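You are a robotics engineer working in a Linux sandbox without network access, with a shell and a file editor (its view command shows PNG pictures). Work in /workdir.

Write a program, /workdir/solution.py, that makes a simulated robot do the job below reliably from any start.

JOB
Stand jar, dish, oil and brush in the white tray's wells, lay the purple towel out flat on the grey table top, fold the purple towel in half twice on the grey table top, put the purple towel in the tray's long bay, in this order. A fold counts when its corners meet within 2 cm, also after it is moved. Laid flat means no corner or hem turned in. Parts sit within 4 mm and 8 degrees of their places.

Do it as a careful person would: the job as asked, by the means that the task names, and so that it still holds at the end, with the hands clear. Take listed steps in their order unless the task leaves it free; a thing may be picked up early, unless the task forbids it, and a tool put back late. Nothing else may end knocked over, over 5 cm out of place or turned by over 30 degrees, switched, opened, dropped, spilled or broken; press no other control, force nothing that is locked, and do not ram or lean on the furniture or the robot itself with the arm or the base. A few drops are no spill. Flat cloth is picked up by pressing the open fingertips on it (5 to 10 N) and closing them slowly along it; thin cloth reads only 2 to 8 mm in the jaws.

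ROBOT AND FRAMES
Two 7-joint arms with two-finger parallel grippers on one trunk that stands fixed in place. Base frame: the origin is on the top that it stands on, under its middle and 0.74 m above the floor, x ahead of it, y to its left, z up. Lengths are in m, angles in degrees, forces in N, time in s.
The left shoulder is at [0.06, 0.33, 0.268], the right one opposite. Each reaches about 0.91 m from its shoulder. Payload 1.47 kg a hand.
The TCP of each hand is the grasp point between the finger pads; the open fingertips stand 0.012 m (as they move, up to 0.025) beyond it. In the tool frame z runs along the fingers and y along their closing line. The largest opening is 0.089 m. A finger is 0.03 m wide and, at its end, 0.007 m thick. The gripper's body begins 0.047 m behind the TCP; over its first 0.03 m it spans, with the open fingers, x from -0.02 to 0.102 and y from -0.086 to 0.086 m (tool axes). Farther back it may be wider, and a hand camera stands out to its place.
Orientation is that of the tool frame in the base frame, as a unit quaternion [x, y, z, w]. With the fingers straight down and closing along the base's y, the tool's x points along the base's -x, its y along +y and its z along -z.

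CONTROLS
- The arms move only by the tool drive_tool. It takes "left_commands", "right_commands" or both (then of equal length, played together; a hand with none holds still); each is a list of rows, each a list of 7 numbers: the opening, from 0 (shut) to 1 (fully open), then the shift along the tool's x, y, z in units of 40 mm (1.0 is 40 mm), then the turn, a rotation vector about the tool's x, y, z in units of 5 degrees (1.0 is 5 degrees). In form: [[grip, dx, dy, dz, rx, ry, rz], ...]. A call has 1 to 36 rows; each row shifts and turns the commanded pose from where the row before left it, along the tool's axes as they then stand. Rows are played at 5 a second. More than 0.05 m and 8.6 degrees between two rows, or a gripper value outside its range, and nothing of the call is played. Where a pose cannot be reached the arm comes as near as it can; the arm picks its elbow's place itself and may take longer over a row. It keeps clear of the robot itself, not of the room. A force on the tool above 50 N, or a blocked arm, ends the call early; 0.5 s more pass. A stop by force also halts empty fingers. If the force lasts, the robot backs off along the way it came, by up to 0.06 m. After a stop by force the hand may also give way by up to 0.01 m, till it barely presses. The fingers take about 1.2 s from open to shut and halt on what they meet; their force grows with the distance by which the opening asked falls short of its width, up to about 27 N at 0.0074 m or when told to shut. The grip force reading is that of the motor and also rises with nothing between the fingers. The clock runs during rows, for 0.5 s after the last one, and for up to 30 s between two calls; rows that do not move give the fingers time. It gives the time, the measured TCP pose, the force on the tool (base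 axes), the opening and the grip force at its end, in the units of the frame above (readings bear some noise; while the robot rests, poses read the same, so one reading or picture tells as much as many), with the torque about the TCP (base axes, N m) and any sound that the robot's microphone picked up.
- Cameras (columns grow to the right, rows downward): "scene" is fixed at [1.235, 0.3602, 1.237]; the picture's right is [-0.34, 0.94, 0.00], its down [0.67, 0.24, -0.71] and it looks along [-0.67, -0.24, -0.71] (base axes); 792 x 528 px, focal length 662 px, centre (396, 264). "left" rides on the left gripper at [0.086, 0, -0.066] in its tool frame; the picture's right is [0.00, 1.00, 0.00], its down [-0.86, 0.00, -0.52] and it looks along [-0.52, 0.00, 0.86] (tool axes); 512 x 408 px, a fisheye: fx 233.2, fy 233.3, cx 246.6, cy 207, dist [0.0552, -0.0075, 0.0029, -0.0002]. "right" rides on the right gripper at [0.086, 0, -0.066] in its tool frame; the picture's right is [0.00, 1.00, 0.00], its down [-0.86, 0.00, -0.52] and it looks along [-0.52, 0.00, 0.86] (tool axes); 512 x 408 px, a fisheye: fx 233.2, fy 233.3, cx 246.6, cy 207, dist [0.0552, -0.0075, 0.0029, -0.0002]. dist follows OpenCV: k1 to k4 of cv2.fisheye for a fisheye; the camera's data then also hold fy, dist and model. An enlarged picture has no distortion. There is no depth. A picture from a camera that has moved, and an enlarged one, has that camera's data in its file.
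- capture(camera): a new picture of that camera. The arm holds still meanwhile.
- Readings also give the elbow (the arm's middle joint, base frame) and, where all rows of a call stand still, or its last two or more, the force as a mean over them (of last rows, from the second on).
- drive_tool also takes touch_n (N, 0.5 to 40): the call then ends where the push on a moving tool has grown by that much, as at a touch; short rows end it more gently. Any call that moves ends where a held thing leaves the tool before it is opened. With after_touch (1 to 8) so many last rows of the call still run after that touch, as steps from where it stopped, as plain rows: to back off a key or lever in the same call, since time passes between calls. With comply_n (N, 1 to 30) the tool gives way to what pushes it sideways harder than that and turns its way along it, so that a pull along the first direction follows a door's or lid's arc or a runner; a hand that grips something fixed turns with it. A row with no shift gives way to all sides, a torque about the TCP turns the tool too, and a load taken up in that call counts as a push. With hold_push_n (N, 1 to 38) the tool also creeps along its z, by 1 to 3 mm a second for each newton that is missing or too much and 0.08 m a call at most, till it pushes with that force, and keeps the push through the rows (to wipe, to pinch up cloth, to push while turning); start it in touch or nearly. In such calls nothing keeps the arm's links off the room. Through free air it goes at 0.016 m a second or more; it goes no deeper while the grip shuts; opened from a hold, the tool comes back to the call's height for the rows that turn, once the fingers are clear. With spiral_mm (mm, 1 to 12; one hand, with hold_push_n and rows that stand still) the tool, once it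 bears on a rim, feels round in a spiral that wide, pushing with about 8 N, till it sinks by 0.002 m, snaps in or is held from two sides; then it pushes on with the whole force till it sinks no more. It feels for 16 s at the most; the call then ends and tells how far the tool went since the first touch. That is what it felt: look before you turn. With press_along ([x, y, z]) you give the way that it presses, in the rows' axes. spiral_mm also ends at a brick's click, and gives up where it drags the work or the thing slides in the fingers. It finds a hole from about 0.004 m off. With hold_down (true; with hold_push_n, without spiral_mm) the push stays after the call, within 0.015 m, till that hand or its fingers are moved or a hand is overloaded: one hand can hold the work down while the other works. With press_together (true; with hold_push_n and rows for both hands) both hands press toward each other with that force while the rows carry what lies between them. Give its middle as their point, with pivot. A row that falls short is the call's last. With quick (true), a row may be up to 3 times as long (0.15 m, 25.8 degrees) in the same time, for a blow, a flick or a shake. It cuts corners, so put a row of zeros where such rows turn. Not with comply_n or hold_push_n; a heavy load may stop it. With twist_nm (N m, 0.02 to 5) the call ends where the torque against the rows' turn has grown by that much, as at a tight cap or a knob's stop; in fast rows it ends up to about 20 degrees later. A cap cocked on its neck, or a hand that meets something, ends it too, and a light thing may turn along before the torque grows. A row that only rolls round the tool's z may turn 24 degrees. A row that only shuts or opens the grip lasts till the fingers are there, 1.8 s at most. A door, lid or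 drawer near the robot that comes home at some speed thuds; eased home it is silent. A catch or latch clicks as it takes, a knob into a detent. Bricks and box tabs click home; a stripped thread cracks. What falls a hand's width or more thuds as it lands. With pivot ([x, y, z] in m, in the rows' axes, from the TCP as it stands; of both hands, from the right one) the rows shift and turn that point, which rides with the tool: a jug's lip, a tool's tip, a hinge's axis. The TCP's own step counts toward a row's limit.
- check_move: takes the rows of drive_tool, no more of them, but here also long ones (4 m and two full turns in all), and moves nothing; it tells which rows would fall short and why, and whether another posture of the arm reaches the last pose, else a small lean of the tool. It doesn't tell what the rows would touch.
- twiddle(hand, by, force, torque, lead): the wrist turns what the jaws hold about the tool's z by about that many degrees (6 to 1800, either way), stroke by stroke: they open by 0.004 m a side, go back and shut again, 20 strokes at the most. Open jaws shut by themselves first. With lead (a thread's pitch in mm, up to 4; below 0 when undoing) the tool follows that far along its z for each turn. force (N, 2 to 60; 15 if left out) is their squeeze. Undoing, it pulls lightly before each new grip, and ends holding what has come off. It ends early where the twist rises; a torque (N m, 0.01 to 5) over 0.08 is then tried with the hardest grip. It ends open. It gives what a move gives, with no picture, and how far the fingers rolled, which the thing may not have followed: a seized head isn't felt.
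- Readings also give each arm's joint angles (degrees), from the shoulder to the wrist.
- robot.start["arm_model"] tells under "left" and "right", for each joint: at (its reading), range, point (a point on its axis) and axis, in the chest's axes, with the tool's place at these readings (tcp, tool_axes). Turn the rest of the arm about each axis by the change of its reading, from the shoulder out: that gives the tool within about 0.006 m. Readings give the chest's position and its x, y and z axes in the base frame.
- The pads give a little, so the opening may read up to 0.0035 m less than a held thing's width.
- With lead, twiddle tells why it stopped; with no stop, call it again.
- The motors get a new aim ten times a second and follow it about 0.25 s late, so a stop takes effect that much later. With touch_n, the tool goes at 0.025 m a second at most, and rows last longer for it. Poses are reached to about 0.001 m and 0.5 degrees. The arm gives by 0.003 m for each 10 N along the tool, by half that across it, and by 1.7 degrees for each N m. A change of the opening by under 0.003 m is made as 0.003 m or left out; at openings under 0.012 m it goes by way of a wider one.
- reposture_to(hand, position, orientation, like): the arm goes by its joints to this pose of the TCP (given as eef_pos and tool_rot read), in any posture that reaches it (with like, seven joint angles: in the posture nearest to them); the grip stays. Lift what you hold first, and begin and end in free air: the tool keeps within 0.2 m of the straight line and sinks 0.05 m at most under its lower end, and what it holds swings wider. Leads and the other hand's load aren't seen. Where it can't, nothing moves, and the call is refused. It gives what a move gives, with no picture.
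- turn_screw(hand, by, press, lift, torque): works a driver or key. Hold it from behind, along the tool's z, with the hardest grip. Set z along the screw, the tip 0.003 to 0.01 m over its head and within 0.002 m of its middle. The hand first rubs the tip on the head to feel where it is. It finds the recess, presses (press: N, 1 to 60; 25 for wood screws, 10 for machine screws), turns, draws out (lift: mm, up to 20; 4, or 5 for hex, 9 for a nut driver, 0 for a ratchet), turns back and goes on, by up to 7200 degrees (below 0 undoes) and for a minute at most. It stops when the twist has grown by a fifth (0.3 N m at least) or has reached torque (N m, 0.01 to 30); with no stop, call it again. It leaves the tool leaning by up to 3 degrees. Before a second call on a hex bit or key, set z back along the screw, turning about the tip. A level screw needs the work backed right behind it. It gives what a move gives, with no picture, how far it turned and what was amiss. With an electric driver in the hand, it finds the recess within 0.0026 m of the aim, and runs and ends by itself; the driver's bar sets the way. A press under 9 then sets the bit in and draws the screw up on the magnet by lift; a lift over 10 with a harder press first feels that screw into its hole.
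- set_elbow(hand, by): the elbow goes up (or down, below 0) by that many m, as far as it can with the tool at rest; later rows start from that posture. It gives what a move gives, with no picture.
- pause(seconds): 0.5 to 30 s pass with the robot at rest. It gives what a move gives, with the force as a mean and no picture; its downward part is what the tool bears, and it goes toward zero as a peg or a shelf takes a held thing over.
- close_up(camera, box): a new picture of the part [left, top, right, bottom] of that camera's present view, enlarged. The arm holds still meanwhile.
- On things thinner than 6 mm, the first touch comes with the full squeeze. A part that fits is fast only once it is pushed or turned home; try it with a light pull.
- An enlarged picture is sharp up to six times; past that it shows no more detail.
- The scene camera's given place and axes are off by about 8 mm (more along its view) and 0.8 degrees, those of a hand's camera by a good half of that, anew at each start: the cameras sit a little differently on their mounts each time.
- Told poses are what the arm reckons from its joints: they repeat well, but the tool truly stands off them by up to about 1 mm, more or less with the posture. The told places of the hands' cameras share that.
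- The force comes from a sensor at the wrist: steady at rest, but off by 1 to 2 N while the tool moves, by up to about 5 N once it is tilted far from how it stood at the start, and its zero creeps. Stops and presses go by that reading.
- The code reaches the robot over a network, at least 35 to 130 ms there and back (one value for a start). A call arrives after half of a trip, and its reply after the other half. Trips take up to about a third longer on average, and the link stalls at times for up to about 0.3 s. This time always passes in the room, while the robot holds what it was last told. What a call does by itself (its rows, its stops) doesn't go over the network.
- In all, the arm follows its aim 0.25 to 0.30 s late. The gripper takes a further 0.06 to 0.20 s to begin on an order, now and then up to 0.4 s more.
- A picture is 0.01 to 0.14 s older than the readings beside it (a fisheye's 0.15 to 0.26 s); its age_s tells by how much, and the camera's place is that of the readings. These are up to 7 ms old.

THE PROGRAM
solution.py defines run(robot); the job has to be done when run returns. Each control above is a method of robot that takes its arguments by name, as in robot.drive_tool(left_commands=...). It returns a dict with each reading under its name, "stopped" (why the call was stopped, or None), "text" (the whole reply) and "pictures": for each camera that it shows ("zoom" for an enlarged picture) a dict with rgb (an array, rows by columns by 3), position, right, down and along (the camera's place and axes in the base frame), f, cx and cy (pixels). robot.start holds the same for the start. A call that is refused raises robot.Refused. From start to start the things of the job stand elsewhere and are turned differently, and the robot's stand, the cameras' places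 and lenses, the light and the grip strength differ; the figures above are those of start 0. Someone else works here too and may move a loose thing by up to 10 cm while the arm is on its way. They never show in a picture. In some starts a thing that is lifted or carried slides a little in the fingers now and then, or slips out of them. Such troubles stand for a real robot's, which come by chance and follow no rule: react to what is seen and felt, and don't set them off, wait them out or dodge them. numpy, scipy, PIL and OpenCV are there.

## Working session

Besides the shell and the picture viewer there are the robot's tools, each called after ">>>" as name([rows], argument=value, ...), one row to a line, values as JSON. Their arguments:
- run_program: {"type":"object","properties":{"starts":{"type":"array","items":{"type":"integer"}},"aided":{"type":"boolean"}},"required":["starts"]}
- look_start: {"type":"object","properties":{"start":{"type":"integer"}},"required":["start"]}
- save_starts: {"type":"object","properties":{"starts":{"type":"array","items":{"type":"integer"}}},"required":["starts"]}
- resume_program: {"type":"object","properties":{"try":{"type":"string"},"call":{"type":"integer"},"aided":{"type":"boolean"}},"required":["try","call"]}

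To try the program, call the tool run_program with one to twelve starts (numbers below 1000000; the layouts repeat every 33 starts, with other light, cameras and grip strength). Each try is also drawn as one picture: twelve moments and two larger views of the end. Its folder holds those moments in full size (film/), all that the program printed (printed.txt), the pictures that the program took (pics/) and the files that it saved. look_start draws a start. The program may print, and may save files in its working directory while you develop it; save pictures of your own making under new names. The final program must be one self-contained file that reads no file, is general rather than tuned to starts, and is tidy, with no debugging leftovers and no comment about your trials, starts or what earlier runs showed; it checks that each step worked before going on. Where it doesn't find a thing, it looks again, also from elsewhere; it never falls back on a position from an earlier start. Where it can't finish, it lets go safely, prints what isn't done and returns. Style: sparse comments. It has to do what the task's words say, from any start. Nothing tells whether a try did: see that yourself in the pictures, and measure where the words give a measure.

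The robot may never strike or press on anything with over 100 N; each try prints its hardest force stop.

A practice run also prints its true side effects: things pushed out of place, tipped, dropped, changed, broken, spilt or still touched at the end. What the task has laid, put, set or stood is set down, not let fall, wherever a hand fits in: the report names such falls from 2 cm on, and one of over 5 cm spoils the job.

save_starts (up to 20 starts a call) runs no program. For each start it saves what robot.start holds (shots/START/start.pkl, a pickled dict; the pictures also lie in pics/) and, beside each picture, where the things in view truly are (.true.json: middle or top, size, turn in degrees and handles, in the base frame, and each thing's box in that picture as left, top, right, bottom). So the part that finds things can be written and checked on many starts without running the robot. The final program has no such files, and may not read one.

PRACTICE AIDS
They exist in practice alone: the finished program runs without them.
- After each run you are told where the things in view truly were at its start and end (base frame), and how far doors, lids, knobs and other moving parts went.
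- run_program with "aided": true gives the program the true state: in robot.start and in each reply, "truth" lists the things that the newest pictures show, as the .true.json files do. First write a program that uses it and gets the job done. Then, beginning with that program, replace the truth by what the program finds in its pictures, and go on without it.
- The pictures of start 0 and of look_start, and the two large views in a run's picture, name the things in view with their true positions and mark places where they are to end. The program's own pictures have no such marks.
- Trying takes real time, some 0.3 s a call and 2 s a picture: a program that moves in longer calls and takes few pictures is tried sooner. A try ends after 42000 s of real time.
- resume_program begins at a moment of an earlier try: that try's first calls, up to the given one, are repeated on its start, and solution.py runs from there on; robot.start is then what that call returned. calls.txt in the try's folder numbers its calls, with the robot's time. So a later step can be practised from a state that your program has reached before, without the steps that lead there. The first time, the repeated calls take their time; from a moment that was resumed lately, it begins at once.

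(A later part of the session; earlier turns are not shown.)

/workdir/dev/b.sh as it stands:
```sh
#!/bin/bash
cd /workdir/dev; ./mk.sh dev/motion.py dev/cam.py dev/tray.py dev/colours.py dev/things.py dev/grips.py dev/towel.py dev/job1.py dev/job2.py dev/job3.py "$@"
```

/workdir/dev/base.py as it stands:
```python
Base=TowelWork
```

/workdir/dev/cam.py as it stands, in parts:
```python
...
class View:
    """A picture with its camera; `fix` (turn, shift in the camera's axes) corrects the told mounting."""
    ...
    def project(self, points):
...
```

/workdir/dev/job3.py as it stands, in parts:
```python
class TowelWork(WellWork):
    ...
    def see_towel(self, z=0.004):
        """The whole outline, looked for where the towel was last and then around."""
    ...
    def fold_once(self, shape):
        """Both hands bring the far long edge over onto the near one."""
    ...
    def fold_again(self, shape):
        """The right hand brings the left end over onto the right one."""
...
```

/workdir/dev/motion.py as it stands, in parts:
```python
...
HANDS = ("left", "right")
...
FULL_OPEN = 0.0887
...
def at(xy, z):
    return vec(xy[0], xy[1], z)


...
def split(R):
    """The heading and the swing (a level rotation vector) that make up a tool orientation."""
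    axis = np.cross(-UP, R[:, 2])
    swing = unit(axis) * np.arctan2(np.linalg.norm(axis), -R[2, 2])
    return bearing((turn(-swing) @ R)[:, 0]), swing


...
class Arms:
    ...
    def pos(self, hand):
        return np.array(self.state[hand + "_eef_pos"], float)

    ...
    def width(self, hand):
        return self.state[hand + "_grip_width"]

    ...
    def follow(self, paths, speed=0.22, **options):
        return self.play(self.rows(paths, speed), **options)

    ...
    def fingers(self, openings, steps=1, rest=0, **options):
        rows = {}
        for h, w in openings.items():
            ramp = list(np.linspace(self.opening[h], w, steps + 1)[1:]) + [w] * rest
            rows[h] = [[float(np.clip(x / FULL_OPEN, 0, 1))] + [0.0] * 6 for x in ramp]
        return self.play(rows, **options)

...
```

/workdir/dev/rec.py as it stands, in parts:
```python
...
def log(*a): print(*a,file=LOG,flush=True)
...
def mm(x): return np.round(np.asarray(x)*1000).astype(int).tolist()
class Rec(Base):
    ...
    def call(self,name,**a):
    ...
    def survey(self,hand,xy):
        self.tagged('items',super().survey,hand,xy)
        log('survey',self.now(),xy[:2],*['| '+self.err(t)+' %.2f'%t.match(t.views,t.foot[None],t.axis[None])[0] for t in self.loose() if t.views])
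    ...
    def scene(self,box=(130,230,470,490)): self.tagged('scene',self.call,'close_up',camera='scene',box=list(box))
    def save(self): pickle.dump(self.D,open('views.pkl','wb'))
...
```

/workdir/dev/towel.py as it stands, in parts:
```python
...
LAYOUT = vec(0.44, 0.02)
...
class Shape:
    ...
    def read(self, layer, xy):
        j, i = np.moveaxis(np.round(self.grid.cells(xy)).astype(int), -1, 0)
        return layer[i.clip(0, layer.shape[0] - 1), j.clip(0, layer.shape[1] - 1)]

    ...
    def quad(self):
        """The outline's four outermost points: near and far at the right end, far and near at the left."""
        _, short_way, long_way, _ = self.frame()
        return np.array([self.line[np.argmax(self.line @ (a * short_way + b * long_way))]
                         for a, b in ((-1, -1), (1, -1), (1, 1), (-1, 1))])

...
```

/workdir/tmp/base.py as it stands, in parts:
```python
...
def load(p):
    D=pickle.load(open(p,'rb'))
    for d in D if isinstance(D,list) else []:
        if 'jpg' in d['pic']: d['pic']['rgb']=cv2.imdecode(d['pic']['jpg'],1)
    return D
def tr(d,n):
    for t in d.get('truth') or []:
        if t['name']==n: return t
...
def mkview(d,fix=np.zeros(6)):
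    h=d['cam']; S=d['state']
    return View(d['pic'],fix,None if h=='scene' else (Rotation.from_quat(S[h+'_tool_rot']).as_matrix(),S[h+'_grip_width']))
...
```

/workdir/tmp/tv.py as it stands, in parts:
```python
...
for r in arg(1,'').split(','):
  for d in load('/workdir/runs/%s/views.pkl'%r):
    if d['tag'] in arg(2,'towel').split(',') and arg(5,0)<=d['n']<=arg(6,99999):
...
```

```bash
cd /workdir; for s in 0 21 16 27; do echo == $s; grep -v calibrated runs/044_start$s/log.txt | cut -c1-260; done
```

```text
== 0
tray [45 78s 1m] [  0.4091   0.4207 -89.414 ] from [  0.3118   0.2376 -98.1792]
outline [52 89s 2m]  cover 0.26 size [193, 226] sides [123, 194, 176, 135] dent 39 [1 e2]1.0 [2 e2]1.7 x3.5 x3.8 x3.9 | TRUE [[400, -291, 27], [607, -330, 4], [480, -478, 3], [477, -289, 7]] top 53 open 0.27 spread 211
outline [58 96s 2m]  cover 0.27 size [195, 230] sides [132, 195, 197, 120] dent 28 [1 e1]0.7 [2 e1]1.6 x3.8 x3.9 x4.4 | TRUE [[400, -291, 27], [607, -330, 4], [480, -478, 3], [477, -289, 7]] top 53 open 0.27 spread 211
 pinch [63 110s 3m] True right [587, -345] hd 39 w 7.1 dz -2
 moved cloth [64 115s 3m] True right w 3.2 miss [-3, 0, -3]
outline [74 129s 3m]  cover 0.35 size [185, 356] sides [97, 342, 59, 310] dent 79 [2 e2]1.2 [1 e4]2.5 x2.9 [0 e9]3.8 x4.1 | TRUE [[376, -293, 27], [502, -78, 14], [547, -420, 3], [455, -264, 3]] top 61 open 0.37 spread 345
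 pinch [82 152s 4m] True left [509, -96] hd -65 w 6.0 dz -2 right [543, -395] hd 92 w 4.8 dz -2
 moved cloth [83 156s 5m] True left w 3.2 miss [1, 1, -4] right w 4.8 miss [-3, -1, -4]
 taut True 0.366 [ 0.3 -2.9  0. ] [ 0.2  2.7 -0.7]
 moved cloth [85 163s 5m] True left w 3.2 miss [2, 1, 0] right w 4.8 miss [-1, -1, -2]
 laid 0.360
outline [97 181s 6m]  cover 1.00 size [278, 429] sides [267, 412, 268, 416] dent 12 [3 e2]1.1 [0 e2]1.4 [2 e4]1.6 [1 e2]1.8 | TRUE [[316, 233, 3], [589, 223, 12], [586, -186, 4], [314, -187, 3]] top 12 open 1.00 spread 498
 pinch [105 204s 6m] True left [586, 202] hd -94 w 5.6 dz -2 right [583, -165] hd 88 w 6.5 dz -2
 moved cloth [106 207s 7m] True left w 3.2 miss [-3, 1, -4] right w 6.5 miss [-1, -1, -3]
 taut True 0.376 [ 0.1 -2.5 -0.3] [ 0.   2.4 -0.8]
 moved cloth [108 213s 7m] True left w 3.2 miss [2, 1, 0] right w 6.5 miss [1, 1, -1]
 laid 0.370
outline [120 231s 7m]  cover 1.00 size [277, 429] sides [268, 412, 270, 415] dent 12 [3 e1]1.0 [0 e2]1.4 [1 e1]1.6 [2 e6]1.8 | TRUE [[312, 232, 3], [586, 226, 10], [587, -185, 3], [315, -189, 3]] top 10 open 1.00 spread 500
 pinch [128 252s 8m] True left [584, 203] hd -93 w 6.8 dz -2 right [584, -165] hd 86 w 6.5 dz -2
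 moved cloth [129 256s 9m] True left w 4.4 miss [-2, 0, -4] right w 6.5 miss [-1, 0, -3]
 taut True 0.377 [ 0.3 -2.1 -0.3] [-0.5  2.1 -0.7]
 moved cloth [131 262s 9m] True left w 4.8 miss [1, 0, 0] right w 6.5 miss [-1, -1, -1]
 laid 0.371
outline [143 280s 9m]  cover 1.00 size [279, 429] sides [267, 414, 270, 415] dent 11 [3 e2]0.8 [0 e2]1.4 [1 e2]1.7 [2 e6]1.8 | TRUE [[307, 230, 3], [583, 224, 12], [585, -187, 3], [313, -190, 3]] top 12 open 1.00 spread 501
FLAT [143 280s 9m] True
 pinch [151 303s 10m] True left [581, 201] hd -90 w 4.4 dz -0 right [580, -164] hd 90 w 6.5 dz -2
 moved cloth [152 308s 11m] True left w 3.2 miss [-3, 0, -3] right w 6.5 miss [-4, 1, -3]
outline [164 324s 11m]  cover 0.52 size [149, 430] sides [139, 419, 133, 414] dent 10 [1 e3]1.1 [2 e1]1.4 x1.5 x2.9 | TRUE [[320, 229, 3], [313, 230, 10], [294, -184, 10], [316, -190, 3]] top 20 open 0.54 spread 420
ONCE [164 324s 11m]
 pinch [170 334s 11m] True right [390, 223] hd -3 w 11.6 dz -2
 moved cloth [171 340s 12m] True right w 12.4 miss [-1, -2, -3]
outline [182 353s 12m]  cover 0.30 size [180, 245] sides [132, 196, 133, 240] dent 46 [1 e3]0.9 [0 e8]1.5 x1.7 x2.2 x2.3 | TRUE [[248, -129, 3], [300, -212, 9], [294, -184, 4], [315, -190, 3]] top 36 open 0.33 spread 98
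outline [188 360s 12m]  cover 0.30 size [181, 246] sides [132, 199, 135, 239] dent 45 [1 e2]1.0 x1.8 [0 e8]1.9 x2.2 x2.2 | TRUE [[248, -129, 3], [300, -212, 9], [294, -184, 4], [315, -190, 3]] top 36 open 0.33 spread 98
TWICE [188 360s 12m]
tray [206 394s 13m] [ 0.3793  0.2794 -0.0972] from [  0.4092   0.4203 -89.4237]
outline [213 404s 13m]  cover 0.30 size [181, 245] sides [132, 195, 133, 239] dent 47 [1 e3]1.0 [0 e7]1.4 x1.9 x2.1 x2.1 | TRUE [[248, -129, 3], [300, -212, 9], [294, -184, 4], [315, -190, 3]] top 36 open 0.33 spread 98
outline [219 409s 13m]  cover 0.30 size [181, 246] sides [134, 196, 134, 240] dent 47 [1 e2]0.8 [0 e7]1.9 x2.0 x2.4 x2.6 | TRUE [[248, -129, 3], [300, -212, 9], [294, -184, 4], [315, -190, 3]] top 36 open 0.33 spread 98
 pinch [225 428s 14m] True left [348, 34] hd -1 w 7.7 dz 3
 moved cloth [226 434s 15m] True left w 6.0 miss [-1, 1, 0]
outline [237 447s 15m]  cover 0.31 size [201, 241] sides [134, 194, 134, 234] dent 64 [0 e1]1.8 x1.9 x2.0 [1 e1]2.1 x3.2 | TRUE [[259, 185, 24], [312, 95, 24], [306, 122, 9], [328, 111, 12]] top 46 open 0.33 spread 104
outline [243 452s 15m]  cover 0.31 size [201, 241] sides [136, 197, 132, 234] dent 64 [0 e2]2.1 x2.1 x2.2 [1 e2]2.4 x2.7 | TRUE [[259, 185, 24], [312, 95, 24], [306, 122, 9], [328, 111, 12]] top 46 open 0.33 spread 104
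STOWED [243 452s 15m]
Traceback (most recent call last):
  File "solution.py", line 1639, in run
    A.move_tray(home); A.see_towel(0.018); A.park('left')
    ~~~~~~~~~~~^^^^^^
  File "solution.py", line 1582, in move_tray
    r=self.tagged('tray',super().move_tray,goal,*a,**k); log('tray',self.now(),self.tray,'from',r); return r
  File "solution.py", line 1574, in tagged
    try: return f(*a,**k)
                ~^^^^^^^^
  File "solution.py", line 1104, in move_tray
    raise Failed("the tray would not go to its place")
<run_path>.Failed: the tray would not go to its place

== 21
tray [45 80s 1m] [  0.41     0.4194 -90.0285] from [   0.347     0.2674 -161.3512]
outline [52 92s 2m]  cover 0.26 size [189, 226] sides [115, 197, 186, 133] dent 29 [1 e2]0.8 [2 e0]1.6 x2.8 [3 e2]3.0 x4.1 | TRUE [[414, -306, 27], [597, -412, 4], [428, -510, 3], [487, -330, 7]] top 53 open 0.27 spread 211
outline [58 97s 2m]  cover 0.26 size [190, 228] sides [130, 197, 191, 119] dent 28 [1 e1]1.0 [2 e0]2.0 x3.2 [3 e5]3.4 x3.7 | TRUE [[414, -306, 27], [597, -412, 4], [428, -510, 3], [487, -330, 7]] top 53 open 0.27 spread 211
 pinch [63 112s 3m] True right [573, -419] hd 21 w 6.4 dz -2
 moved cloth [64 118s 3m] True right w 4.4 miss [-1, -1, -2]
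outline [74 132s 4m]  cover 0.37 size [171, 388] sides [94, 378, 49, 352] dent 80 [2 e1]1.3 [0 e2]2.0 [1 e7]2.6 x3.2 x4.4 | TRUE [[360, -279, 4], [526, -87, 10], [507, -464, 3], [458, -285, 3]] top 78 open 0.39 spread 377
 pinch [82 149s 4m] True left [530, -117] hd -91 w 2.8 dz 1 right [511, -440] hd 78 w 4.8 dz -2
 moved cloth [83 153s 4m] True left w 2.8 miss [1, 2, -6] right w 4.4 miss [-2, 0, -4]
 taut True 0.369 [ 0.1 -2.6 -0.4] [ 0.   3.1 -0.5]
 moved cloth [85 160s 5m] True left w 2.8 miss [1, 0, 0] right w 4.4 miss [0, -2, -1]
 laid 0.363
outline [97 175s 5m]  cover 1.00 size [280, 427] sides [269, 406, 271, 412] dent 14 [3 e0]1.1 [0 e3]1.7 [1 e4]1.7 [2 e1]1.8 | TRUE [[299, 217, 3], [575, 227, 3], [589, -185, 3], [318, -200, 3]] top 9 open 1.00 spread 498
 pinch [105 192s 6m] True left [574, 199] hd -87 w 3.9 dz -2 right [587, -162] hd 91 w 4.8 dz -2
 moved cloth [106 195s 6m] True left w 3.9 miss [-2, -1, -5] right w 4.4 miss [-1, 0, -5]
 taut True 0.365 [ 0.  -2.8 -0.6] [-0.3  3.2 -0.2]
 moved cloth [108 201s 6m] True left w 3.9 miss [1, 1, -1] right w 4.4 miss [2, -1, 0]
 laid 0.359
outline [120 217s 7m]  cover 0.99 size [279, 428] sides [269, 406, 267, 415] dent 14 [3 e1]1.3 [0 e3]1.4 [2 e1]1.8 [1 e3]1.8 | TRUE [[318, 234, 3], [590, 228, 3], [590, -179, 3], [316, -186, 3]] top 10 open 1.00 spread 496
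 pinch [128 234s 7m] True left [588, 201] hd -93 w 4.8 dz -2 right [589, -156] hd 90 w 4.8 dz -2
 moved cloth [129 238s 8m] True left w 4.8 miss [0, -2, -3] right w 4.4 miss [0, 1, -4]
 taut True 0.367 [ 0.1 -2.3 -0.5] [0.  2.9 0.3]
 moved cloth [131 244s 8m] True left w 4.8 miss [1, 2, 0] right w 4.4 miss [1, -2, -1]
 laid 0.361
outline [143 258s 8m]  cover 1.00 size [280, 428] sides [269, 410, 267, 415] dent 12 [3 e0]1.2 [0 e3]1.6 [1 e4]1.7 [2 e1]1.7 | TRUE [[317, 236, 3], [590, 228, 3], [588, -183, 3], [316, -184, 3]] top 10 open 1.00 spread 499
FLAT [143 258s 8m] True
 pinch [151 276s 9m] True left [587, 202] hd -90 w 4.8 dz -2 right [587, -159] hd 90 w 4.8 dz -2
 moved cloth [152 280s 9m] True left w 4.8 miss [-3, -1, -3] right w 4.8 miss [-4, 0, -3]
outline [164 296s 10m]  cover 0.53 size [149, 433] sides [140, 422, 137, 417] dent 8 [2 e1]1.2 [1 e4]1.7 x1.8 x2.7 | TRUE [[323, 237, 3], [307, 234, 19], [299, -181, 9], [321, -183, 3]] top 21 open 0.53 spread 420
ONCE [164 296s 10m]
 pinch [170 310s 11m] True right [378, 231] hd -1 w 6.4 dz -3
 moved cloth [171 317s 11m] True right w 4.4 miss [1, -1, -4]
outline [182 329s 12m]  cover 0.27 size [152, 226] sides [124, 199, 146, 208] dent 15 x1.6 x1.9 [1 e8]2.0 x2.1 x3.3 | TRUE [[323, -185, 23], [309, -206, 3], [298, -181, 6], [320, -183, 3]] top 43 open 0.29 spread 27
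outline [188 335s 12m]  cover 0.27 size [154, 227] sides [125, 200, 148, 208] dent 16 x1.5 [1 e10]2.1 x2.1 x3.3 x3.6 | TRUE [[323, -185, 23], [309, -206, 3], [298, -181, 6], [320, -183, 3]] top 43 open 0.29 spread 27
TWICE [188 335s 12m]
tray [206 367s 12m] [ 0.3806  0.2785 -0.4216] from [  0.4103   0.4192 -90.0184]
outline [213 376s 12m]  cover 0.27 size [152, 226] sides [124, 201, 146, 207] dent 16 x1.3 x1.9 [1 e9]2.0 x2.1 x3.0 | TRUE [[323, -185, 23], [309, -206, 3], [298, -181, 6], [320, -183, 3]] top 43 open 0.29 spread 27
outline [219 382s 12m]  cover 0.27 size [153, 227] sides [125, 201, 148, 208] dent 15 x1.4 [1 e8]2.1 x2.2 x3.1 x3.4 | TRUE [[323, -185, 23], [309, -206, 3], [298, -181, 6], [320, -183, 3]] top 43 open 0.29 spread 27
 pinch [225 395s 13m] True left [363, 22] hd 4 w 10.8 dz 6
 moved cloth [226 402s 14m] True left w 9.9 miss [0, 1, 2]
outline [237 412s 14m]  cover 0.27 size [151, 223] sides [130, 195, 142, 208] dent 11 x2.0 x2.1 [1 e9]2.2 x2.6 x3.7 | TRUE [[305, 138, 24], [300, 122, 7], [296, 151, 8], [317, 147, 7]] top 40 open 0.29 spread 30
outline [243 417s 14m]  cover 0.27 size [152, 223] sides [128, 196, 145, 210] dent 12 [1 e9]2.1 x2.2 x2.4 x2.6 x4.1 | TRUE [[305, 138, 24], [300, 122, 7], [296, 151, 8], [317, 147, 7]] top 40 open 0.29 spread 30
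STOWED [243 417s 14m]
tray [259 448s 15m] [   0.3466    0.2655 -161.1444] from [ 0.3803  0.2783 -0.4035]
outline [265 455s 15m]  cover 0.26 size [147, 220] sides [143, 203, 129, 205] dent 11 x1.4 x2.1 x2.9 [1 e5]3.0 x3.6 | TRUE [[371, 423, 24], [369, 439, 7], [384, 414, 8], [363, 410, 7]] top 40 open 0.29 spread 30
outline [271 462s 15m]  cover 0.27 size [149, 224] sides [145, 207, 132, 202] dent 11 x1.4 x1.7 [1 e4]2.7 x2.7 x3.9 | TRUE [[371, 423, 24], [369, 439, 7], [384, 414, 8], [363, 410, 7]] top 40 open 0.29 spread 30
== 16
tray [45 86s 1m] [  0.4115   0.4196 -89.8316] from [ 0.3581  0.2738 -3.092 ]
outline [52 99s 2m]  cover 0.26 size [189, 226] sides [122, 195, 183, 127] dent 30 [1 e2]0.8 [2 e1]2.3 x2.4 [3 e2]2.7 x3.5 | TRUE [[394, -344, 27], [590, -423, 4], [436, -544, 3], [470, -358, 7]] top 53 open 0.27 spread 211
outline [58 106s 2m]  cover 0.26 size [192, 228] sides [125, 196, 190, 128] dent 30 [1 e2]0.7 [2 e1]1.4 x3.5 [3 e6]3.5 x3.7 | TRUE [[394, -344, 27], [590, -423, 4], [436, -544, 3], [470, -358, 7]] top 53 open 0.27 spread 211
 pinch [63 116s 2m] True right [567, -435] hd 28 w 6.5 dz -1
 moved cloth [64 121s 3m] True right w 3.2 miss [-2, 1, -3]
outline [74 133s 3m]  cover 0.36 size [179, 364] sides [106, 343, 59, 325] dent 76 [2 e1]1.0 [1 e2]2.3 [0 e3]2.6 x3.0 x3.1 | TRUE [[376, -295, 5], [508, -78, 12], [561, -417, 3], [440, -291, 3]] top 57 open 0.38 spread 343
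 pinch [82 156s 4m] True left [511, -100] hd -76 w 6.0 dz -1 right [555, -394] hd 100 w 4.8 dz -2
 moved cloth [83 160s 4m] True left w 2.9 miss [0, 0, -3] right w 4.3 miss [-2, -1, -2]
 taut True 0.369 [-0.1 -3.1 -0.5] [ 0.2  2.5 -0.6]
 moved cloth [85 166s 5m] True left w 2.9 miss [2, 0, 1] right w 4.3 miss [0, -1, -2]
 laid 0.363
outline [97 185s 5m]  cover 1.00 size [281, 427] sides [267, 410, 270, 412] dent 14 [1 e2]1.2 [3 e1]1.3 [0 e4]1.4 [2 e2]1.8 | TRUE [[302, 224, 3], [578, 226, 8], [586, -184, 3], [316, -194, 3]] top 10 open 1.00 spread 497
 pinch [105 208s 6m] True left [576, 202] hd -89 w 6.7 dz -1 right [586, -162] hd 89 w 6.0 dz -1
 moved cloth [106 212s 6m] True left w 4.3 miss [-2, 0, -4] right w 6.0 miss [-1, 0, -4]
 taut True 0.374 [-0.1 -2.7 -0.3] [ 0.2  2.5 -0.9]
 moved cloth [108 218s 7m] True left w 4.3 miss [1, 2, 0] right w 6.0 miss [1, 0, -1]
 laid 0.368
outline [120 234s 7m]  cover 1.00 size [281, 428] sides [266, 411, 271, 414] dent 13 [0 e5]1.1 [1 e2]1.4 [3 e2]1.6 [2 e1]2.0 | TRUE [[304, 228, 3], [581, 227, 8], [587, -185, 3], [316, -192, 3]] top 9 open 1.00 spread 501
 pinch [128 255s 8m] True left [578, 203] hd -90 w 6.7 dz -1 right [588, -162] hd 88 w 4.3 dz -1
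 moved cloth [129 258s 8m] True left w 4.0 miss [-2, -1, -4] right w 4.3 miss [0, -1, -3]
 taut True 0.373 [-0.2 -2.6 -0.6] [ 0.5  2.2 -0.3]
 moved cloth [131 264s 8m] True left w 4.3 miss [-1, 1, -1] right w 4.3 miss [1, -2, -1]
 laid 0.367
outline [143 283s 9m]  cover 1.00 size [282, 428] sides [265, 412, 272, 413] dent 12 [1 e1]1.2 [3 e3]1.5 [0 e5]1.7 [2 e4]1.9 | TRUE [[302, 226, 3], [577, 226, 9], [587, -186, 3], [316, -193, 3]] top 9 open 1.00 spread 501
FLAT [143 283s 9m] True
 pinch [151 304s 10m] True left [576, 201] hd -89 w 7.2 dz -1 right [584, -163] hd 91 w 4.8 dz -1
 moved cloth [152 308s 10m] True left w 4.8 miss [-3, 0, -3] right w 4.8 miss [-4, -1, -4]
outline [164 326s 11m]  cover 0.51 size [149, 427] sides [136, 417, 131, 414] dent 13 [1 e0]1.3 [2 e1]1.3 x1.7 x2.8 | TRUE [[312, 226, 3], [310, 223, 11], [309, -193, 11], [324, -193, 3]] top 21 open 0.52 spread 419
ONCE [164 326s 11m]
 pinch [170 341s 11m] True right [385, 217] hd -0 w 7.9 dz -2
 moved cloth [171 347s 12m] True right w 6.0 miss [-1, -3, -4]
outline [182 361s 12m]  cover 0.26 size [144, 218] sides [131, 194, 137, 202] dent 11 [1 e3]1.6 x1.7 x1.8 x2.6 | TRUE [[321, -196, 31], [310, -215, 8], [307, -192, 5], [322, -192, 3]] top 40 open 0.27 spread 26
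outline [188 367s 13m]  cover 0.26 size [146, 217] sides [132, 192, 141, 204] dent 11 [1 e3]1.4 x1.9 x2.0 x2.8 x3.5 | TRUE [[321, -196, 31], [310, -215, 8], [307, -192, 5], [322, -192, 3]] top 40 open 0.27 spread 26
TWICE [188 367s 13m]
tray [206 402s 13m] [ 0.3793  0.2789 -0.0353] from [  0.4115   0.4196 -89.8083]
outline [213 412s 13m]  cover 0.26 size [143, 217] sides [130, 191, 139, 203] dent 11 [1 e3]1.5 x1.7 x2.2 x3.0 | TRUE [[321, -196, 31], [310, -215, 8], [307, -192, 5], [322, -192, 3]] top 40 open 0.27 spread 26
outline [219 419s 13m]  cover 0.26 size [146, 217] sides [132, 193, 141, 203] dent 11 [1 e3]1.4 x1.8 x1.9 x3.5 x6.0 | TRUE [[321, -196, 31], [310, -215, 8], [307, -192, 5], [322, -192, 3]] top 40 open 0.27 spread 26
 pinch [225 433s 14m] True left [366, 4] hd 2 w 12.4 dz 7
 moved cloth [226 440s 14m] True left w 11.5 miss [2, 0, 1]
outline [237 452s 15m]  cover 0.25 size [144, 212] sides [132, 189, 136, 201] dent 9 x1.9 x2.1 x2.5 [1 e7]2.6 | TRUE [[297, 156, 29], [297, 136, 12], [298, 156, 9], [314, 153, 7]] top 42 open 0.27 spread 24
outline [243 457s 15m]  cover 0.25 size [144, 214] sides [135, 190, 139, 205] dent 13 x2.0 x2.1 [1 e5]2.6 x3.2 x5.6 | TRUE [[297, 156, 29], [297, 136, 12], [298, 156, 9], [314, 153, 7]] top 42 open 0.27 spread 24
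STOWED [243 457s 15m]
tray [258 478s 16m] [ 0.3582  0.2723 -2.5536] from [ 0.3793  0.2793 -0.0557]
outline [264 484s 16m]  cover 0.25 size [144, 212] sides [132, 188, 136, 203] dent 10 x2.2 x2.3 x2.3 [1 e7]2.5 | TRUE [[271, 152, 29], [270, 132, 12], [272, 153, 9], [287, 149, 7]] top 42 open 0.28 spread 24
outline [270 490s 16m]  cover 0.25 size [143, 214] sides [131, 191, 139, 205] dent 12 x2.0 [1 e6]2.8 x3.1 x3.5 x5.2 | TRUE [[271, 152, 29], [270, 132, 12], [272, 153, 9], [287, 149, 7]] top 42 open 0.28 spread 24
== 27
tray [45 78s 1m] [  0.4077   0.42   -89.8746] from [  0.3143   0.1946 -81.6605]
outline [52 89s 2m]  cover 0.27 size [195, 230] sides [138, 194, 178, 122] dent 38 [1 e2]1.0 [2 e1]1.3 x4.0 x4.1 x4.3 | TRUE [[355, -234, 27], [565, -258, 4], [448, -415, 3], [432, -226, 7]] top 53 open 0.27 spread 211
outline [58 96s 2m]  cover 0.27 size [196, 229] sides [137, 196, 196, 114] dent 30 [1 e1]0.6 [2 e0]1.3 x3.6 x3.9 x4.3 | TRUE [[355, -234, 27], [565, -258, 4], [448, -415, 3], [432, -226, 7]] top 53 open 0.27 spread 211
 pinch [63 110s 3m] True right [546, -274] hd 43 w 6.3 dz -2
 moved cloth [64 115s 3m] True right w 4.4 miss [-1, -1, -3]
outline [74 128s 3m]  cover 0.38 size [192, 364] sides [132, 318, 48, 333] dent 86 [2 e1]0.9 [0 e2]1.7 [1 e13]2.8 x2.9 x3.4 | TRUE [[338, -196, 9], [533, -20, 3], [498, -366, 3], [423, -204, 3]] top 64 open 0.40 spread 348
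 pinch [82 149s 4m] True left [504, -39] hd -131 w 5.7 dz -2 right [498, -341] hd 89 w 6.1 dz -2
 moved cloth [83 152s 5m] True left w 2.7 miss [1, 1, -5] right w 6.1 miss [-1, -1, -4]
 taut True 0.356 [ 0.  -2.4 -0.1] [ 0.6  2.6 -0.2]
 moved cloth [85 159s 5m] True left w 2.7 miss [1, 1, -1] right w 6.1 miss [1, 0, -1]
 laid 0.350
outline [97 175s 5m]  cover 0.95 size [276, 426] sides [267, 406, 229, 414] dent 18 [0 e1]1.0 [1 e1]1.4 [2 e0]1.4 [3 e2]1.5 | TRUE [[345, 233, 3], [575, 229, 3], [589, -178, 3], [315, -184, 3]] top 26 open 0.94 spread 488
 pinch [105 196s 6m] True left [575, 204] hd -88 w 4.8 dz -2 right [588, -153] hd 90 w 4.8 dz -2
 moved cloth [106 199s 7m] True left w 2.7 miss [-1, -1, -5] right w 4.8 miss [-1, -1, -4]
 taut True 0.366 [-0.1 -2.6 -0.1] [-0.1  2.9 -0.6]
 moved cloth [108 205s 7m] True left w 2.7 miss [1, -1, 0] right w 4.8 miss [1, -1, -1]
 laid 0.360
outline [120 222s 7m]  cover 1.01 size [282, 430] sides [266, 412, 269, 413] dent 11 [1 e3]1.1 [0 e1]1.2 [3 e2]1.4 [2 e2]1.8 | TRUE [[303, 225, 3], [577, 225, 3], [588, -185, 3], [317, -193, 3]] top 9 open 1.00 spread 499
FLAT [120 222s 7m] True
 pinch [128 245s 8m] True left [574, 202] hd -88 w 6.7 dz -2 right [584, -162] hd 92 w 6.1 dz -2
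 moved cloth [129 249s 9m] True left w 3.6 miss [0, -1, 1] right w 4.8 miss [-4, 0, -3]
outline [141 266s 9m]  cover 0.52 size [146, 431] sides [139, 424, 137, 413] dent 7 [2 e0]1.1 [1 e5]1.4 x1.8 x2.8 | TRUE [[304, 224, 3], [295, 219, 16], [303, -191, 10], [323, -195, 3]] top 20 open 0.53 spread 419
ONCE [141 266s 9m]
 pinch [147 282s 10m] True right [367, 223] hd 2 w 7.1 dz -3
 moved cloth [148 288s 11m] True right w 6.3 miss [1, -2, -4]
outline [159 301s 11m]  cover 0.27 size [146, 230] sides [124, 196, 134, 210] dent 16 x2.2 x2.2 x2.3 x2.5 [1 e7]2.7 | TRUE [[319, -189, 21], [314, -216, 3], [302, -186, 9], [322, -190, 3]] top 38 open 0.28 spread 32
outline [165 306s 11m]  cover 0.27 size [147, 231] sides [125, 197, 138, 208] dent 18 x2.4 x2.8 [1 e7]2.8 x2.8 x3.2 | TRUE [[319, -189, 21], [314, -216, 3], [302, -186, 9], [322, -190, 3]] top 38 open 0.28 spread 32
TWICE [165 306s 11m]
tray [183 340s 12m] [ 0.3783  0.2792 -0.1827] from [  0.4076   0.4197 -89.8357]
outline [190 350s 12m]  cover 0.27 size [146, 230] sides [124, 198, 134, 209] dent 17 x1.9 x2.0 [1 e7]2.7 x2.7 x2.9 | TRUE [[319, -189, 21], [314, -216, 3], [302, -186, 9], [322, -190, 3]] top 38 open 0.28 spread 32
outline [196 356s 12m]  cover 0.27 size [147, 230] sides [125, 197, 137, 208] dent 18 x2.4 x2.7 [1 e8]2.9 x3.1 x3.1 | TRUE [[319, -189, 21], [314, -216, 3], [302, -186, 9], [322, -190, 3]] top 38 open 0.28 spread 32
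 pinch [202 370s 12m] True left [362, 19] hd 4 w 10.5 dz 6
 moved cloth [203 376s 13m] True left w 8.8 miss [0, 1, 2]
outline [214 388s 13m]  cover 0.25 size [140, 223] sides [126, 192, 133, 208] dent 10 x1.7 x1.9 x2.4 [1 e7]2.6 | TRUE [[316, 138, 24], [315, 116, 7], [307, 151, 12], [327, 145, 7]] top 40 open 0.28 spread 36
outline [220 394s 13m]  cover 0.26 size [143, 221] sides [128, 192, 136, 208] dent 10 x2.0 x2.7 x3.0 [1 e8]3.3 | TRUE [[316, 138, 24], [315, 116, 7], [307, 151, 12], [327, 145, 7]] top 40 open 0.28 spread 36
STOWED [220 394s 13m]
tray [235 422s 14m] [  0.3165   0.195  -81.7415] from [ 0.3783  0.2791 -0.1539]
outline [241 430s 14m]  cover 0.26 size [140, 229] sides [115, 215, 131, 202] dent 13 [0 e9]2.0 x2.0 x2.7 x2.9 | TRUE [[165, 234, 24], [144, 232, 7], [177, 246, 12], [174, 225, 7]] top 40 open 0.28 spread 36
outline [247 435s 14m]  cover 0.25 size [140, 221] sides [114, 206, 131, 205] dent 11 x1.6 [1 e10]2.2 x3.1 x4.3 x5.1 | TRUE [[165, 234, 24], [144, 232, 7], [177, 246, 12], [174, 225, 7]] top 40 open 0.28 spread 36
outline [253 441s 15m]  cover 0.26 size [141, 225] sides [114, 211, 130, 208] dent 12 x1.6 [1 e8]2.6 x3.7 x4.1 x4.7 | TRUE [[165, 234, 24], [144, 232, 7], [177, 246, 12], [174, 225, 7]] top 40 open 0.28 spread 36
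```

```bash
cd /workdir; python3 - <<'E'
exec(open('/workdir/tmp/base.py').read())
ims=[]
for r in (0,21,16,27):
    D=load('runs/044_start%d/views.pkl'%r); row=[]
    sc=[i for i,d in enumerate(D) if d['tag']=='scene']
    for i in (sc[0]-1,sc[0],sc[1]-1,sc[1]):
        d=D[i]; v=mkview(d,d['fix'] if d['fix'] is not None else np.zeros(6)); im=np.ascontiguousarray(v.rgb[...,::-1]); T=tr(d,'purple towel')
        C=np.array(T['own_corners']); uv=v.project(C)
        m=v.project(np.array(T['centre'])); h=90 if i==sc[0]-1 else 170
        for k,p in enumerate(uv):
            if d['cam']!='scene': cv2.circle(im,tuple(p.astype(int).tolist()),1,(0,255,255),-1)
        im=cv2.getRectSubPix(im,(int(2*h*1.4),2*h),tuple(m.tolist()))
        row.append(cv2.resize(im,(476,340),interpolation=cv2.INTER_CUBIC))
    ims.append(np.hstack(row))
cv2.imwrite('tmp/a.jpg',np.vstack(ims))
E
```

```text
(no output)
```

View /workdir/tmp/a.jpg

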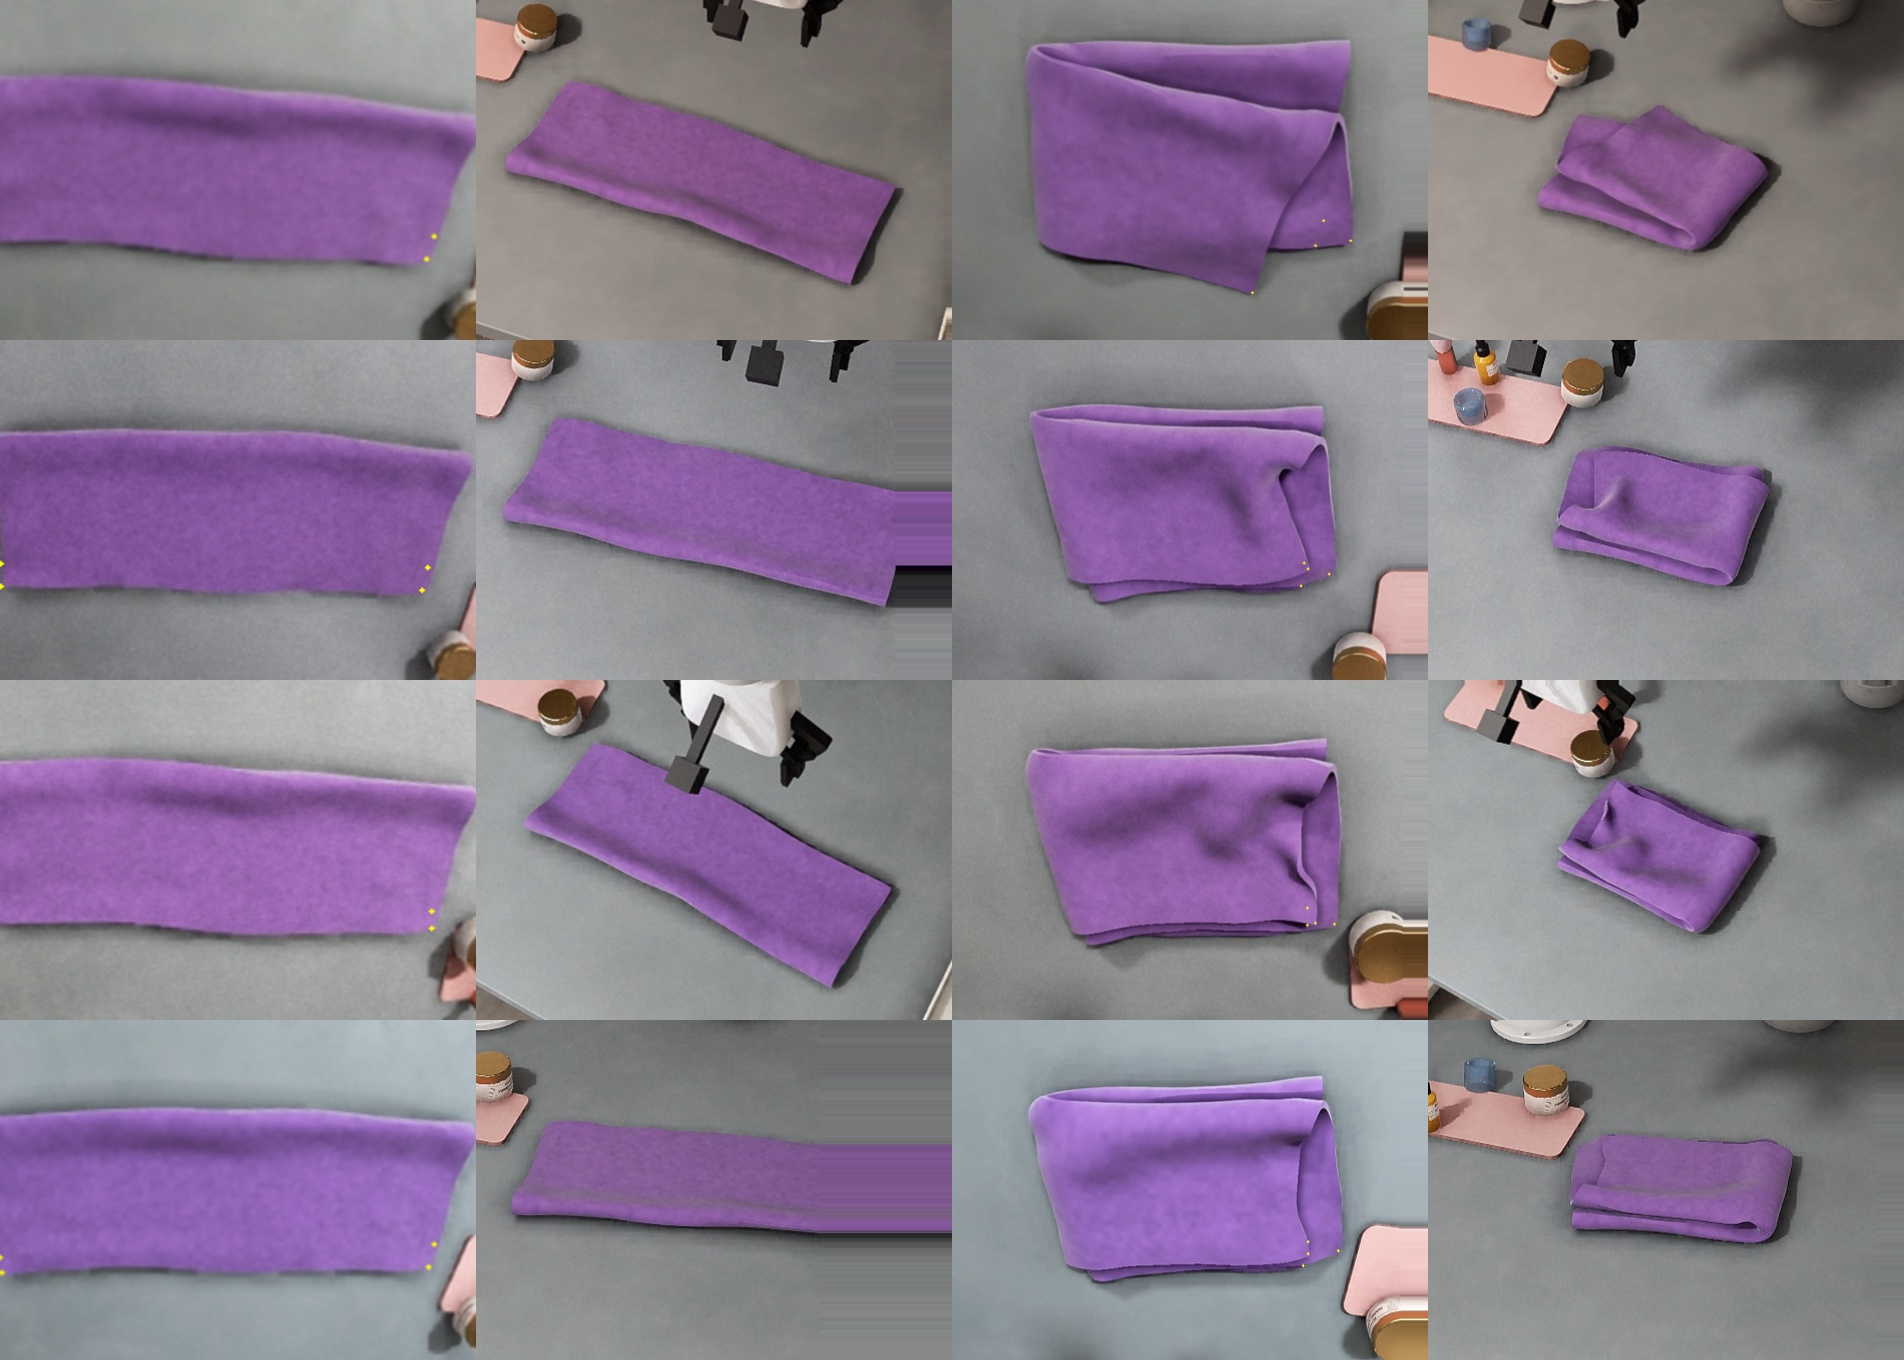

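```bash
cd /workdir; sed -n 143,146p runs/044_start0/calls.txt | cut -c1-150; python3 - <<'E'
exec(open('/workdir/tmp/base.py').read())
out={}
for r,n in ((0,143),(21,143),(16,143),(27,120)):
    D=load('runs/044_start%d/views.pkl'%r)
    fx={h:[d['fix'] for d in D if d['cam']==h][-1].round(5).tolist() for h in HANDS}
    d=[d for d in D if d['n']==n][0]; out[round(d['state']['time'])]=(r,fx,d['tray'].round(4).tolist())
    print(r,d['state']['time'],tr(d,'purple towel').keys())
open('dev/states.py','w').write('STATES=%r\n'%out+'''
def resumed(robot):
    A=Rec(robot); t=robot.start['time']; k=min(STATES,key=lambda k:abs(k-t)); r,fx,tray=STATES[k]
    A.fix={h:np.array(v) for h,v in fx.items()}; A.tray=np.array(tray); A.room.survey(A.tray); A.towel=LAYOUT; A.opening={h:FULL_OPEN if A.width(h)>0.08 else A.width(h) for h in HANDS}
    return A,r
def peek(A,tag,xy,z=0.04,half=66):
    v=View(A.call('capture',camera='scene')['pictures']['scene']) if not hasattr(A,'sv') else A.sv
    A.sv=v; u=v.project(at(xy,z)); A.scene([int(x) for x in (u[0]-half,u[1]-half*2/3,u[0]+half,u[1]+half*2/3)])
    C=np.array(A.T['purple towel']['own_corners']); log('  ',tag,mm(C))
''')
E
cat > dev/e25.py <<'E'
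LIFT=0.14
def run(robot):
    A,r=resumed(robot)
    def slow(paths,speed):
        for k in range(len(next(iter(paths.values())))):
            if k==0: peek(A,'pinched',A.pos('right'))
            A.follow({h:[p[k]] for h,p in paths.items()},speed); peek(A,'step %d'%k,A.pos('right'),max(A.pos('right')[2]-0.03,0.03))
        return True
    A.move_cloth=slow
    rel=A.release
    def release(hands,o):
        A.fingers({h:max(o,A.opening[h]) for h in hands},steps=2,rest=2); peek(A,'opened',A.pos('right')); p=A.pos('right'); rel(hands,o); peek(A,'released',p)
    A.release=release
    try:
        s=A.see_towel(); log(mm(s.quad()))
        A.fold_once(s); s=A.see_towel(0.008); log(mm(s.quad()))
        A.fold_again(s)
    except Exception:
        log(traceback.format_exc()); print('EXC',traceback.format_exc()[-100:])
    finally: A.save()
E
dev/b.sh dev/base.py dev/rec.py dev/states.py dev/e25.py
```

```text
143 280.5 s capture
144 284.5 s reposture_to
145 286.7 s drive_tool
146 289.9 s reposture_to
0 280.4 dict_keys(['name', 'centre', 'corners', 'top_z', 'own_corners', 'lies_open'])
21 258.4 dict_keys(['name', 'centre', 'corners', 'top_z', 'own_corners', 'lies_open'])
16 282.8 dict_keys(['name', 'centre', 'corners', 'top_z', 'own_corners', 'lies_open'])
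27 222.5 dict_keys(['name', 'centre', 'corners', 'top_z', 'own_corners', 'lies_open'])
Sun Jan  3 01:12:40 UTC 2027
```

>>> resume_program(try="044_start0", call=143, aided=true)

```text
start 0: the program ran to its end; ended at 374 s after 69 calls; force stops 0; side effects: none; picture: runs/045_start0/film.png
truly, at the start (base frame, m): manicure tray middle [0.312, 0.238, 0.009], turned -98.0 degrees; hand cream jar middle [0.237, -0.255, 0.024], turned 22.0 degrees; dappen dish middle [0.228, -0.388, 0.02], turned -107.0 degrees; cuticle oil bottle middle [0.316, -0.495, 0.044], turned 0.0 degrees; dust brush middle [0.199, -0.51, 0.013], turned -85.0 degrees; purple towel middle [0.48, -0.365, 0.022], its own corners [[0.4, -0.291, 0.027], [0.607, -0.33, 0.004], [0.48, -0.478, 0.003], [0.477, -0.289, 0.007]], 27% lying open; grey table top top [0.225, -0.05, 0.0], turned 90.0 degrees; tray's long bay top [0.276, 0.243, 0.004], turned -98.0 degrees
truly, at the end (base frame, m): manicure tray middle [0.409, 0.42, 0.009], turned -90.0 degrees; hand cream jar middle [0.237, -0.255, 0.024], turned 22.0 degrees; dappen dish middle [0.228, -0.388, 0.02], turned -107.0 degrees; cuticle oil bottle middle [0.316, -0.495, 0.044], turned 0.0 degrees; dust brush middle [0.199, -0.51, 0.013], turned -85.0 degrees; purple towel middle [0.366, -0.094, 0.012], its own corners [[0.291, -0.18, 0.018], [0.303, -0.211, 0.009], [0.296, -0.185, 0.007], [0.316, -0.19, 0.003]], 28% lying open; grey table top top [0.225, -0.05, 0.0], turned 90.0 degrees; tray's long bay top [0.373, 0.42, 0.004], turned -90.0 degrees; care board middle [0.279, -0.385, 0.003], turned 93.0 degrees
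```

```bash
cd /workdir; cut -c1-230 runs/045_start0/log.txt; cat > tmp/sv.py <<'E'
# usage: sv.py runs cols width [indices]; montage of scene peeks
exec(open('/workdir/tmp/base.py').read())
ims=[]; W=int(sys.argv[3])
for r in sys.argv[1].split(','):
    D=[d for d in load('/workdir/runs/%s/views.pkl'%r) if d['tag'] in('scene','side')]
    for i in (eval(sys.argv[4]) if len(sys.argv)>4 else range(len(D))):
        im=cv2.resize(np.ascontiguousarray(D[i]['pic']['rgb'][...,::-1]),(W,W*2//3),interpolation=cv2.INTER_AREA); cv2.putText(im,'%s %d'%(r,i),(3,14),0,0.5,(0,255,0),1); ims.append(im)
c=int(sys.argv[2])
while len(ims)%c: ims.append(ims[0]*0)
cv2.imwrite('/workdir/tmp/a.jpg',np.vstack([np.hstack(ims[i:i+c]) for i in range(0,len(ims),c)]))
E
python3 tmp/sv.py 045_start0 5 390
```

```text
outline [6 285s 8m]  cover 1.00 size [279, 430] sides [266, 414, 272, 415] dent 11 [3 e1]1.3 [0 e2]1.3 [1 e0]1.7 [2 e5]1.8 | TRUE [[307, 230, 3], [583, 224, 12], [585, -187, 3], [313, -190, 3]] top 12 open 1.00 spread 501
[[314, -187], [580, -189], [581, 225], [309, 227]]
 pinch [14 307s 8m] True left [581, 201] hd -90 w 6.8 dz -2 right [580, -165] hd 90 w 6.0 dz -2
   pinched [[308, 229, 3], [563, 221, 21], [559, -187, 5], [316, -190, 3]]
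   step 0 [[308, 229, 3], [544, 222, 49], [540, -188, 32], [316, -190, 3]]
   step 1 [[308, 229, 3], [506, 223, 95], [508, -189, 79], [316, -190, 3]]
   step 2 [[308, 229, 3], [445, 225, 118], [447, -189, 104], [316, -190, 3]]
   step 3 [[308, 229, 3], [381, 226, 89], [387, -189, 74], [316, -190, 3]]
   step 4 [[308, 229, 3], [338, 226, 55], [344, -189, 39], [316, -190, 3]]
   step 5 [[310, 228, 3], [332, 226, 33], [340, -187, 18], [319, -191, 3]]
   opened [[310, 229, 3], [323, 227, 31], [346, -181, 20], [318, -190, 3]]
   released [[310, 229, 3], [310, 228, 9], [298, -186, 10], [318, -191, 3]]
outline [43 341s 10m]  cover 0.52 size [148, 430] sides [138, 421, 131, 415] dent 10 [0 e1]1.3 [2 e1]1.6 x1.8 x3.1 | TRUE [[310, 229, 3], [310, 228, 9], [298, -186, 10], [318, -191, 3]] top 20 open 0.52 spread 420
[[297, -186], [434, -201], [443, 220], [312, 228]]
 pinch [48 356s 10m] True right [387, 223] hd -2 w 8.3 dz -3
   pinched [[318, 224, 3], [329, 227, 15], [298, -185, 10], [317, -190, 3]]
   step 0 [[313, 204, 46], [333, 212, 54], [298, -185, 10], [317, -190, 3]]
   step 1 [[306, 114, 122], [323, 128, 144], [298, -185, 10], [317, -190, 3]]
   step 2 [[304, -1, 160], [314, -6, 183], [298, -185, 10], [317, -190, 3]]
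   step 3 [[305, -99, 104], [312, -108, 128], [298, -185, 10], [317, -190, 3]]
   step 4 [[302, -159, 42], [313, -178, 63], [298, -185, 10], [317, -190, 3]]
   step 5 [[297, -180, 23], [311, -204, 39], [297, -185, 9], [317, -190, 3]]
   step 6 [[296, -180, 20], [312, -205, 32], [296, -185, 9], [316, -190, 3]]
   opened [[294, -180, 17], [309, -211, 20], [297, -185, 6], [316, -190, 3]]
   released [[291, -180, 18], [303, -211, 9], [296, -185, 7], [316, -190, 3]]
```

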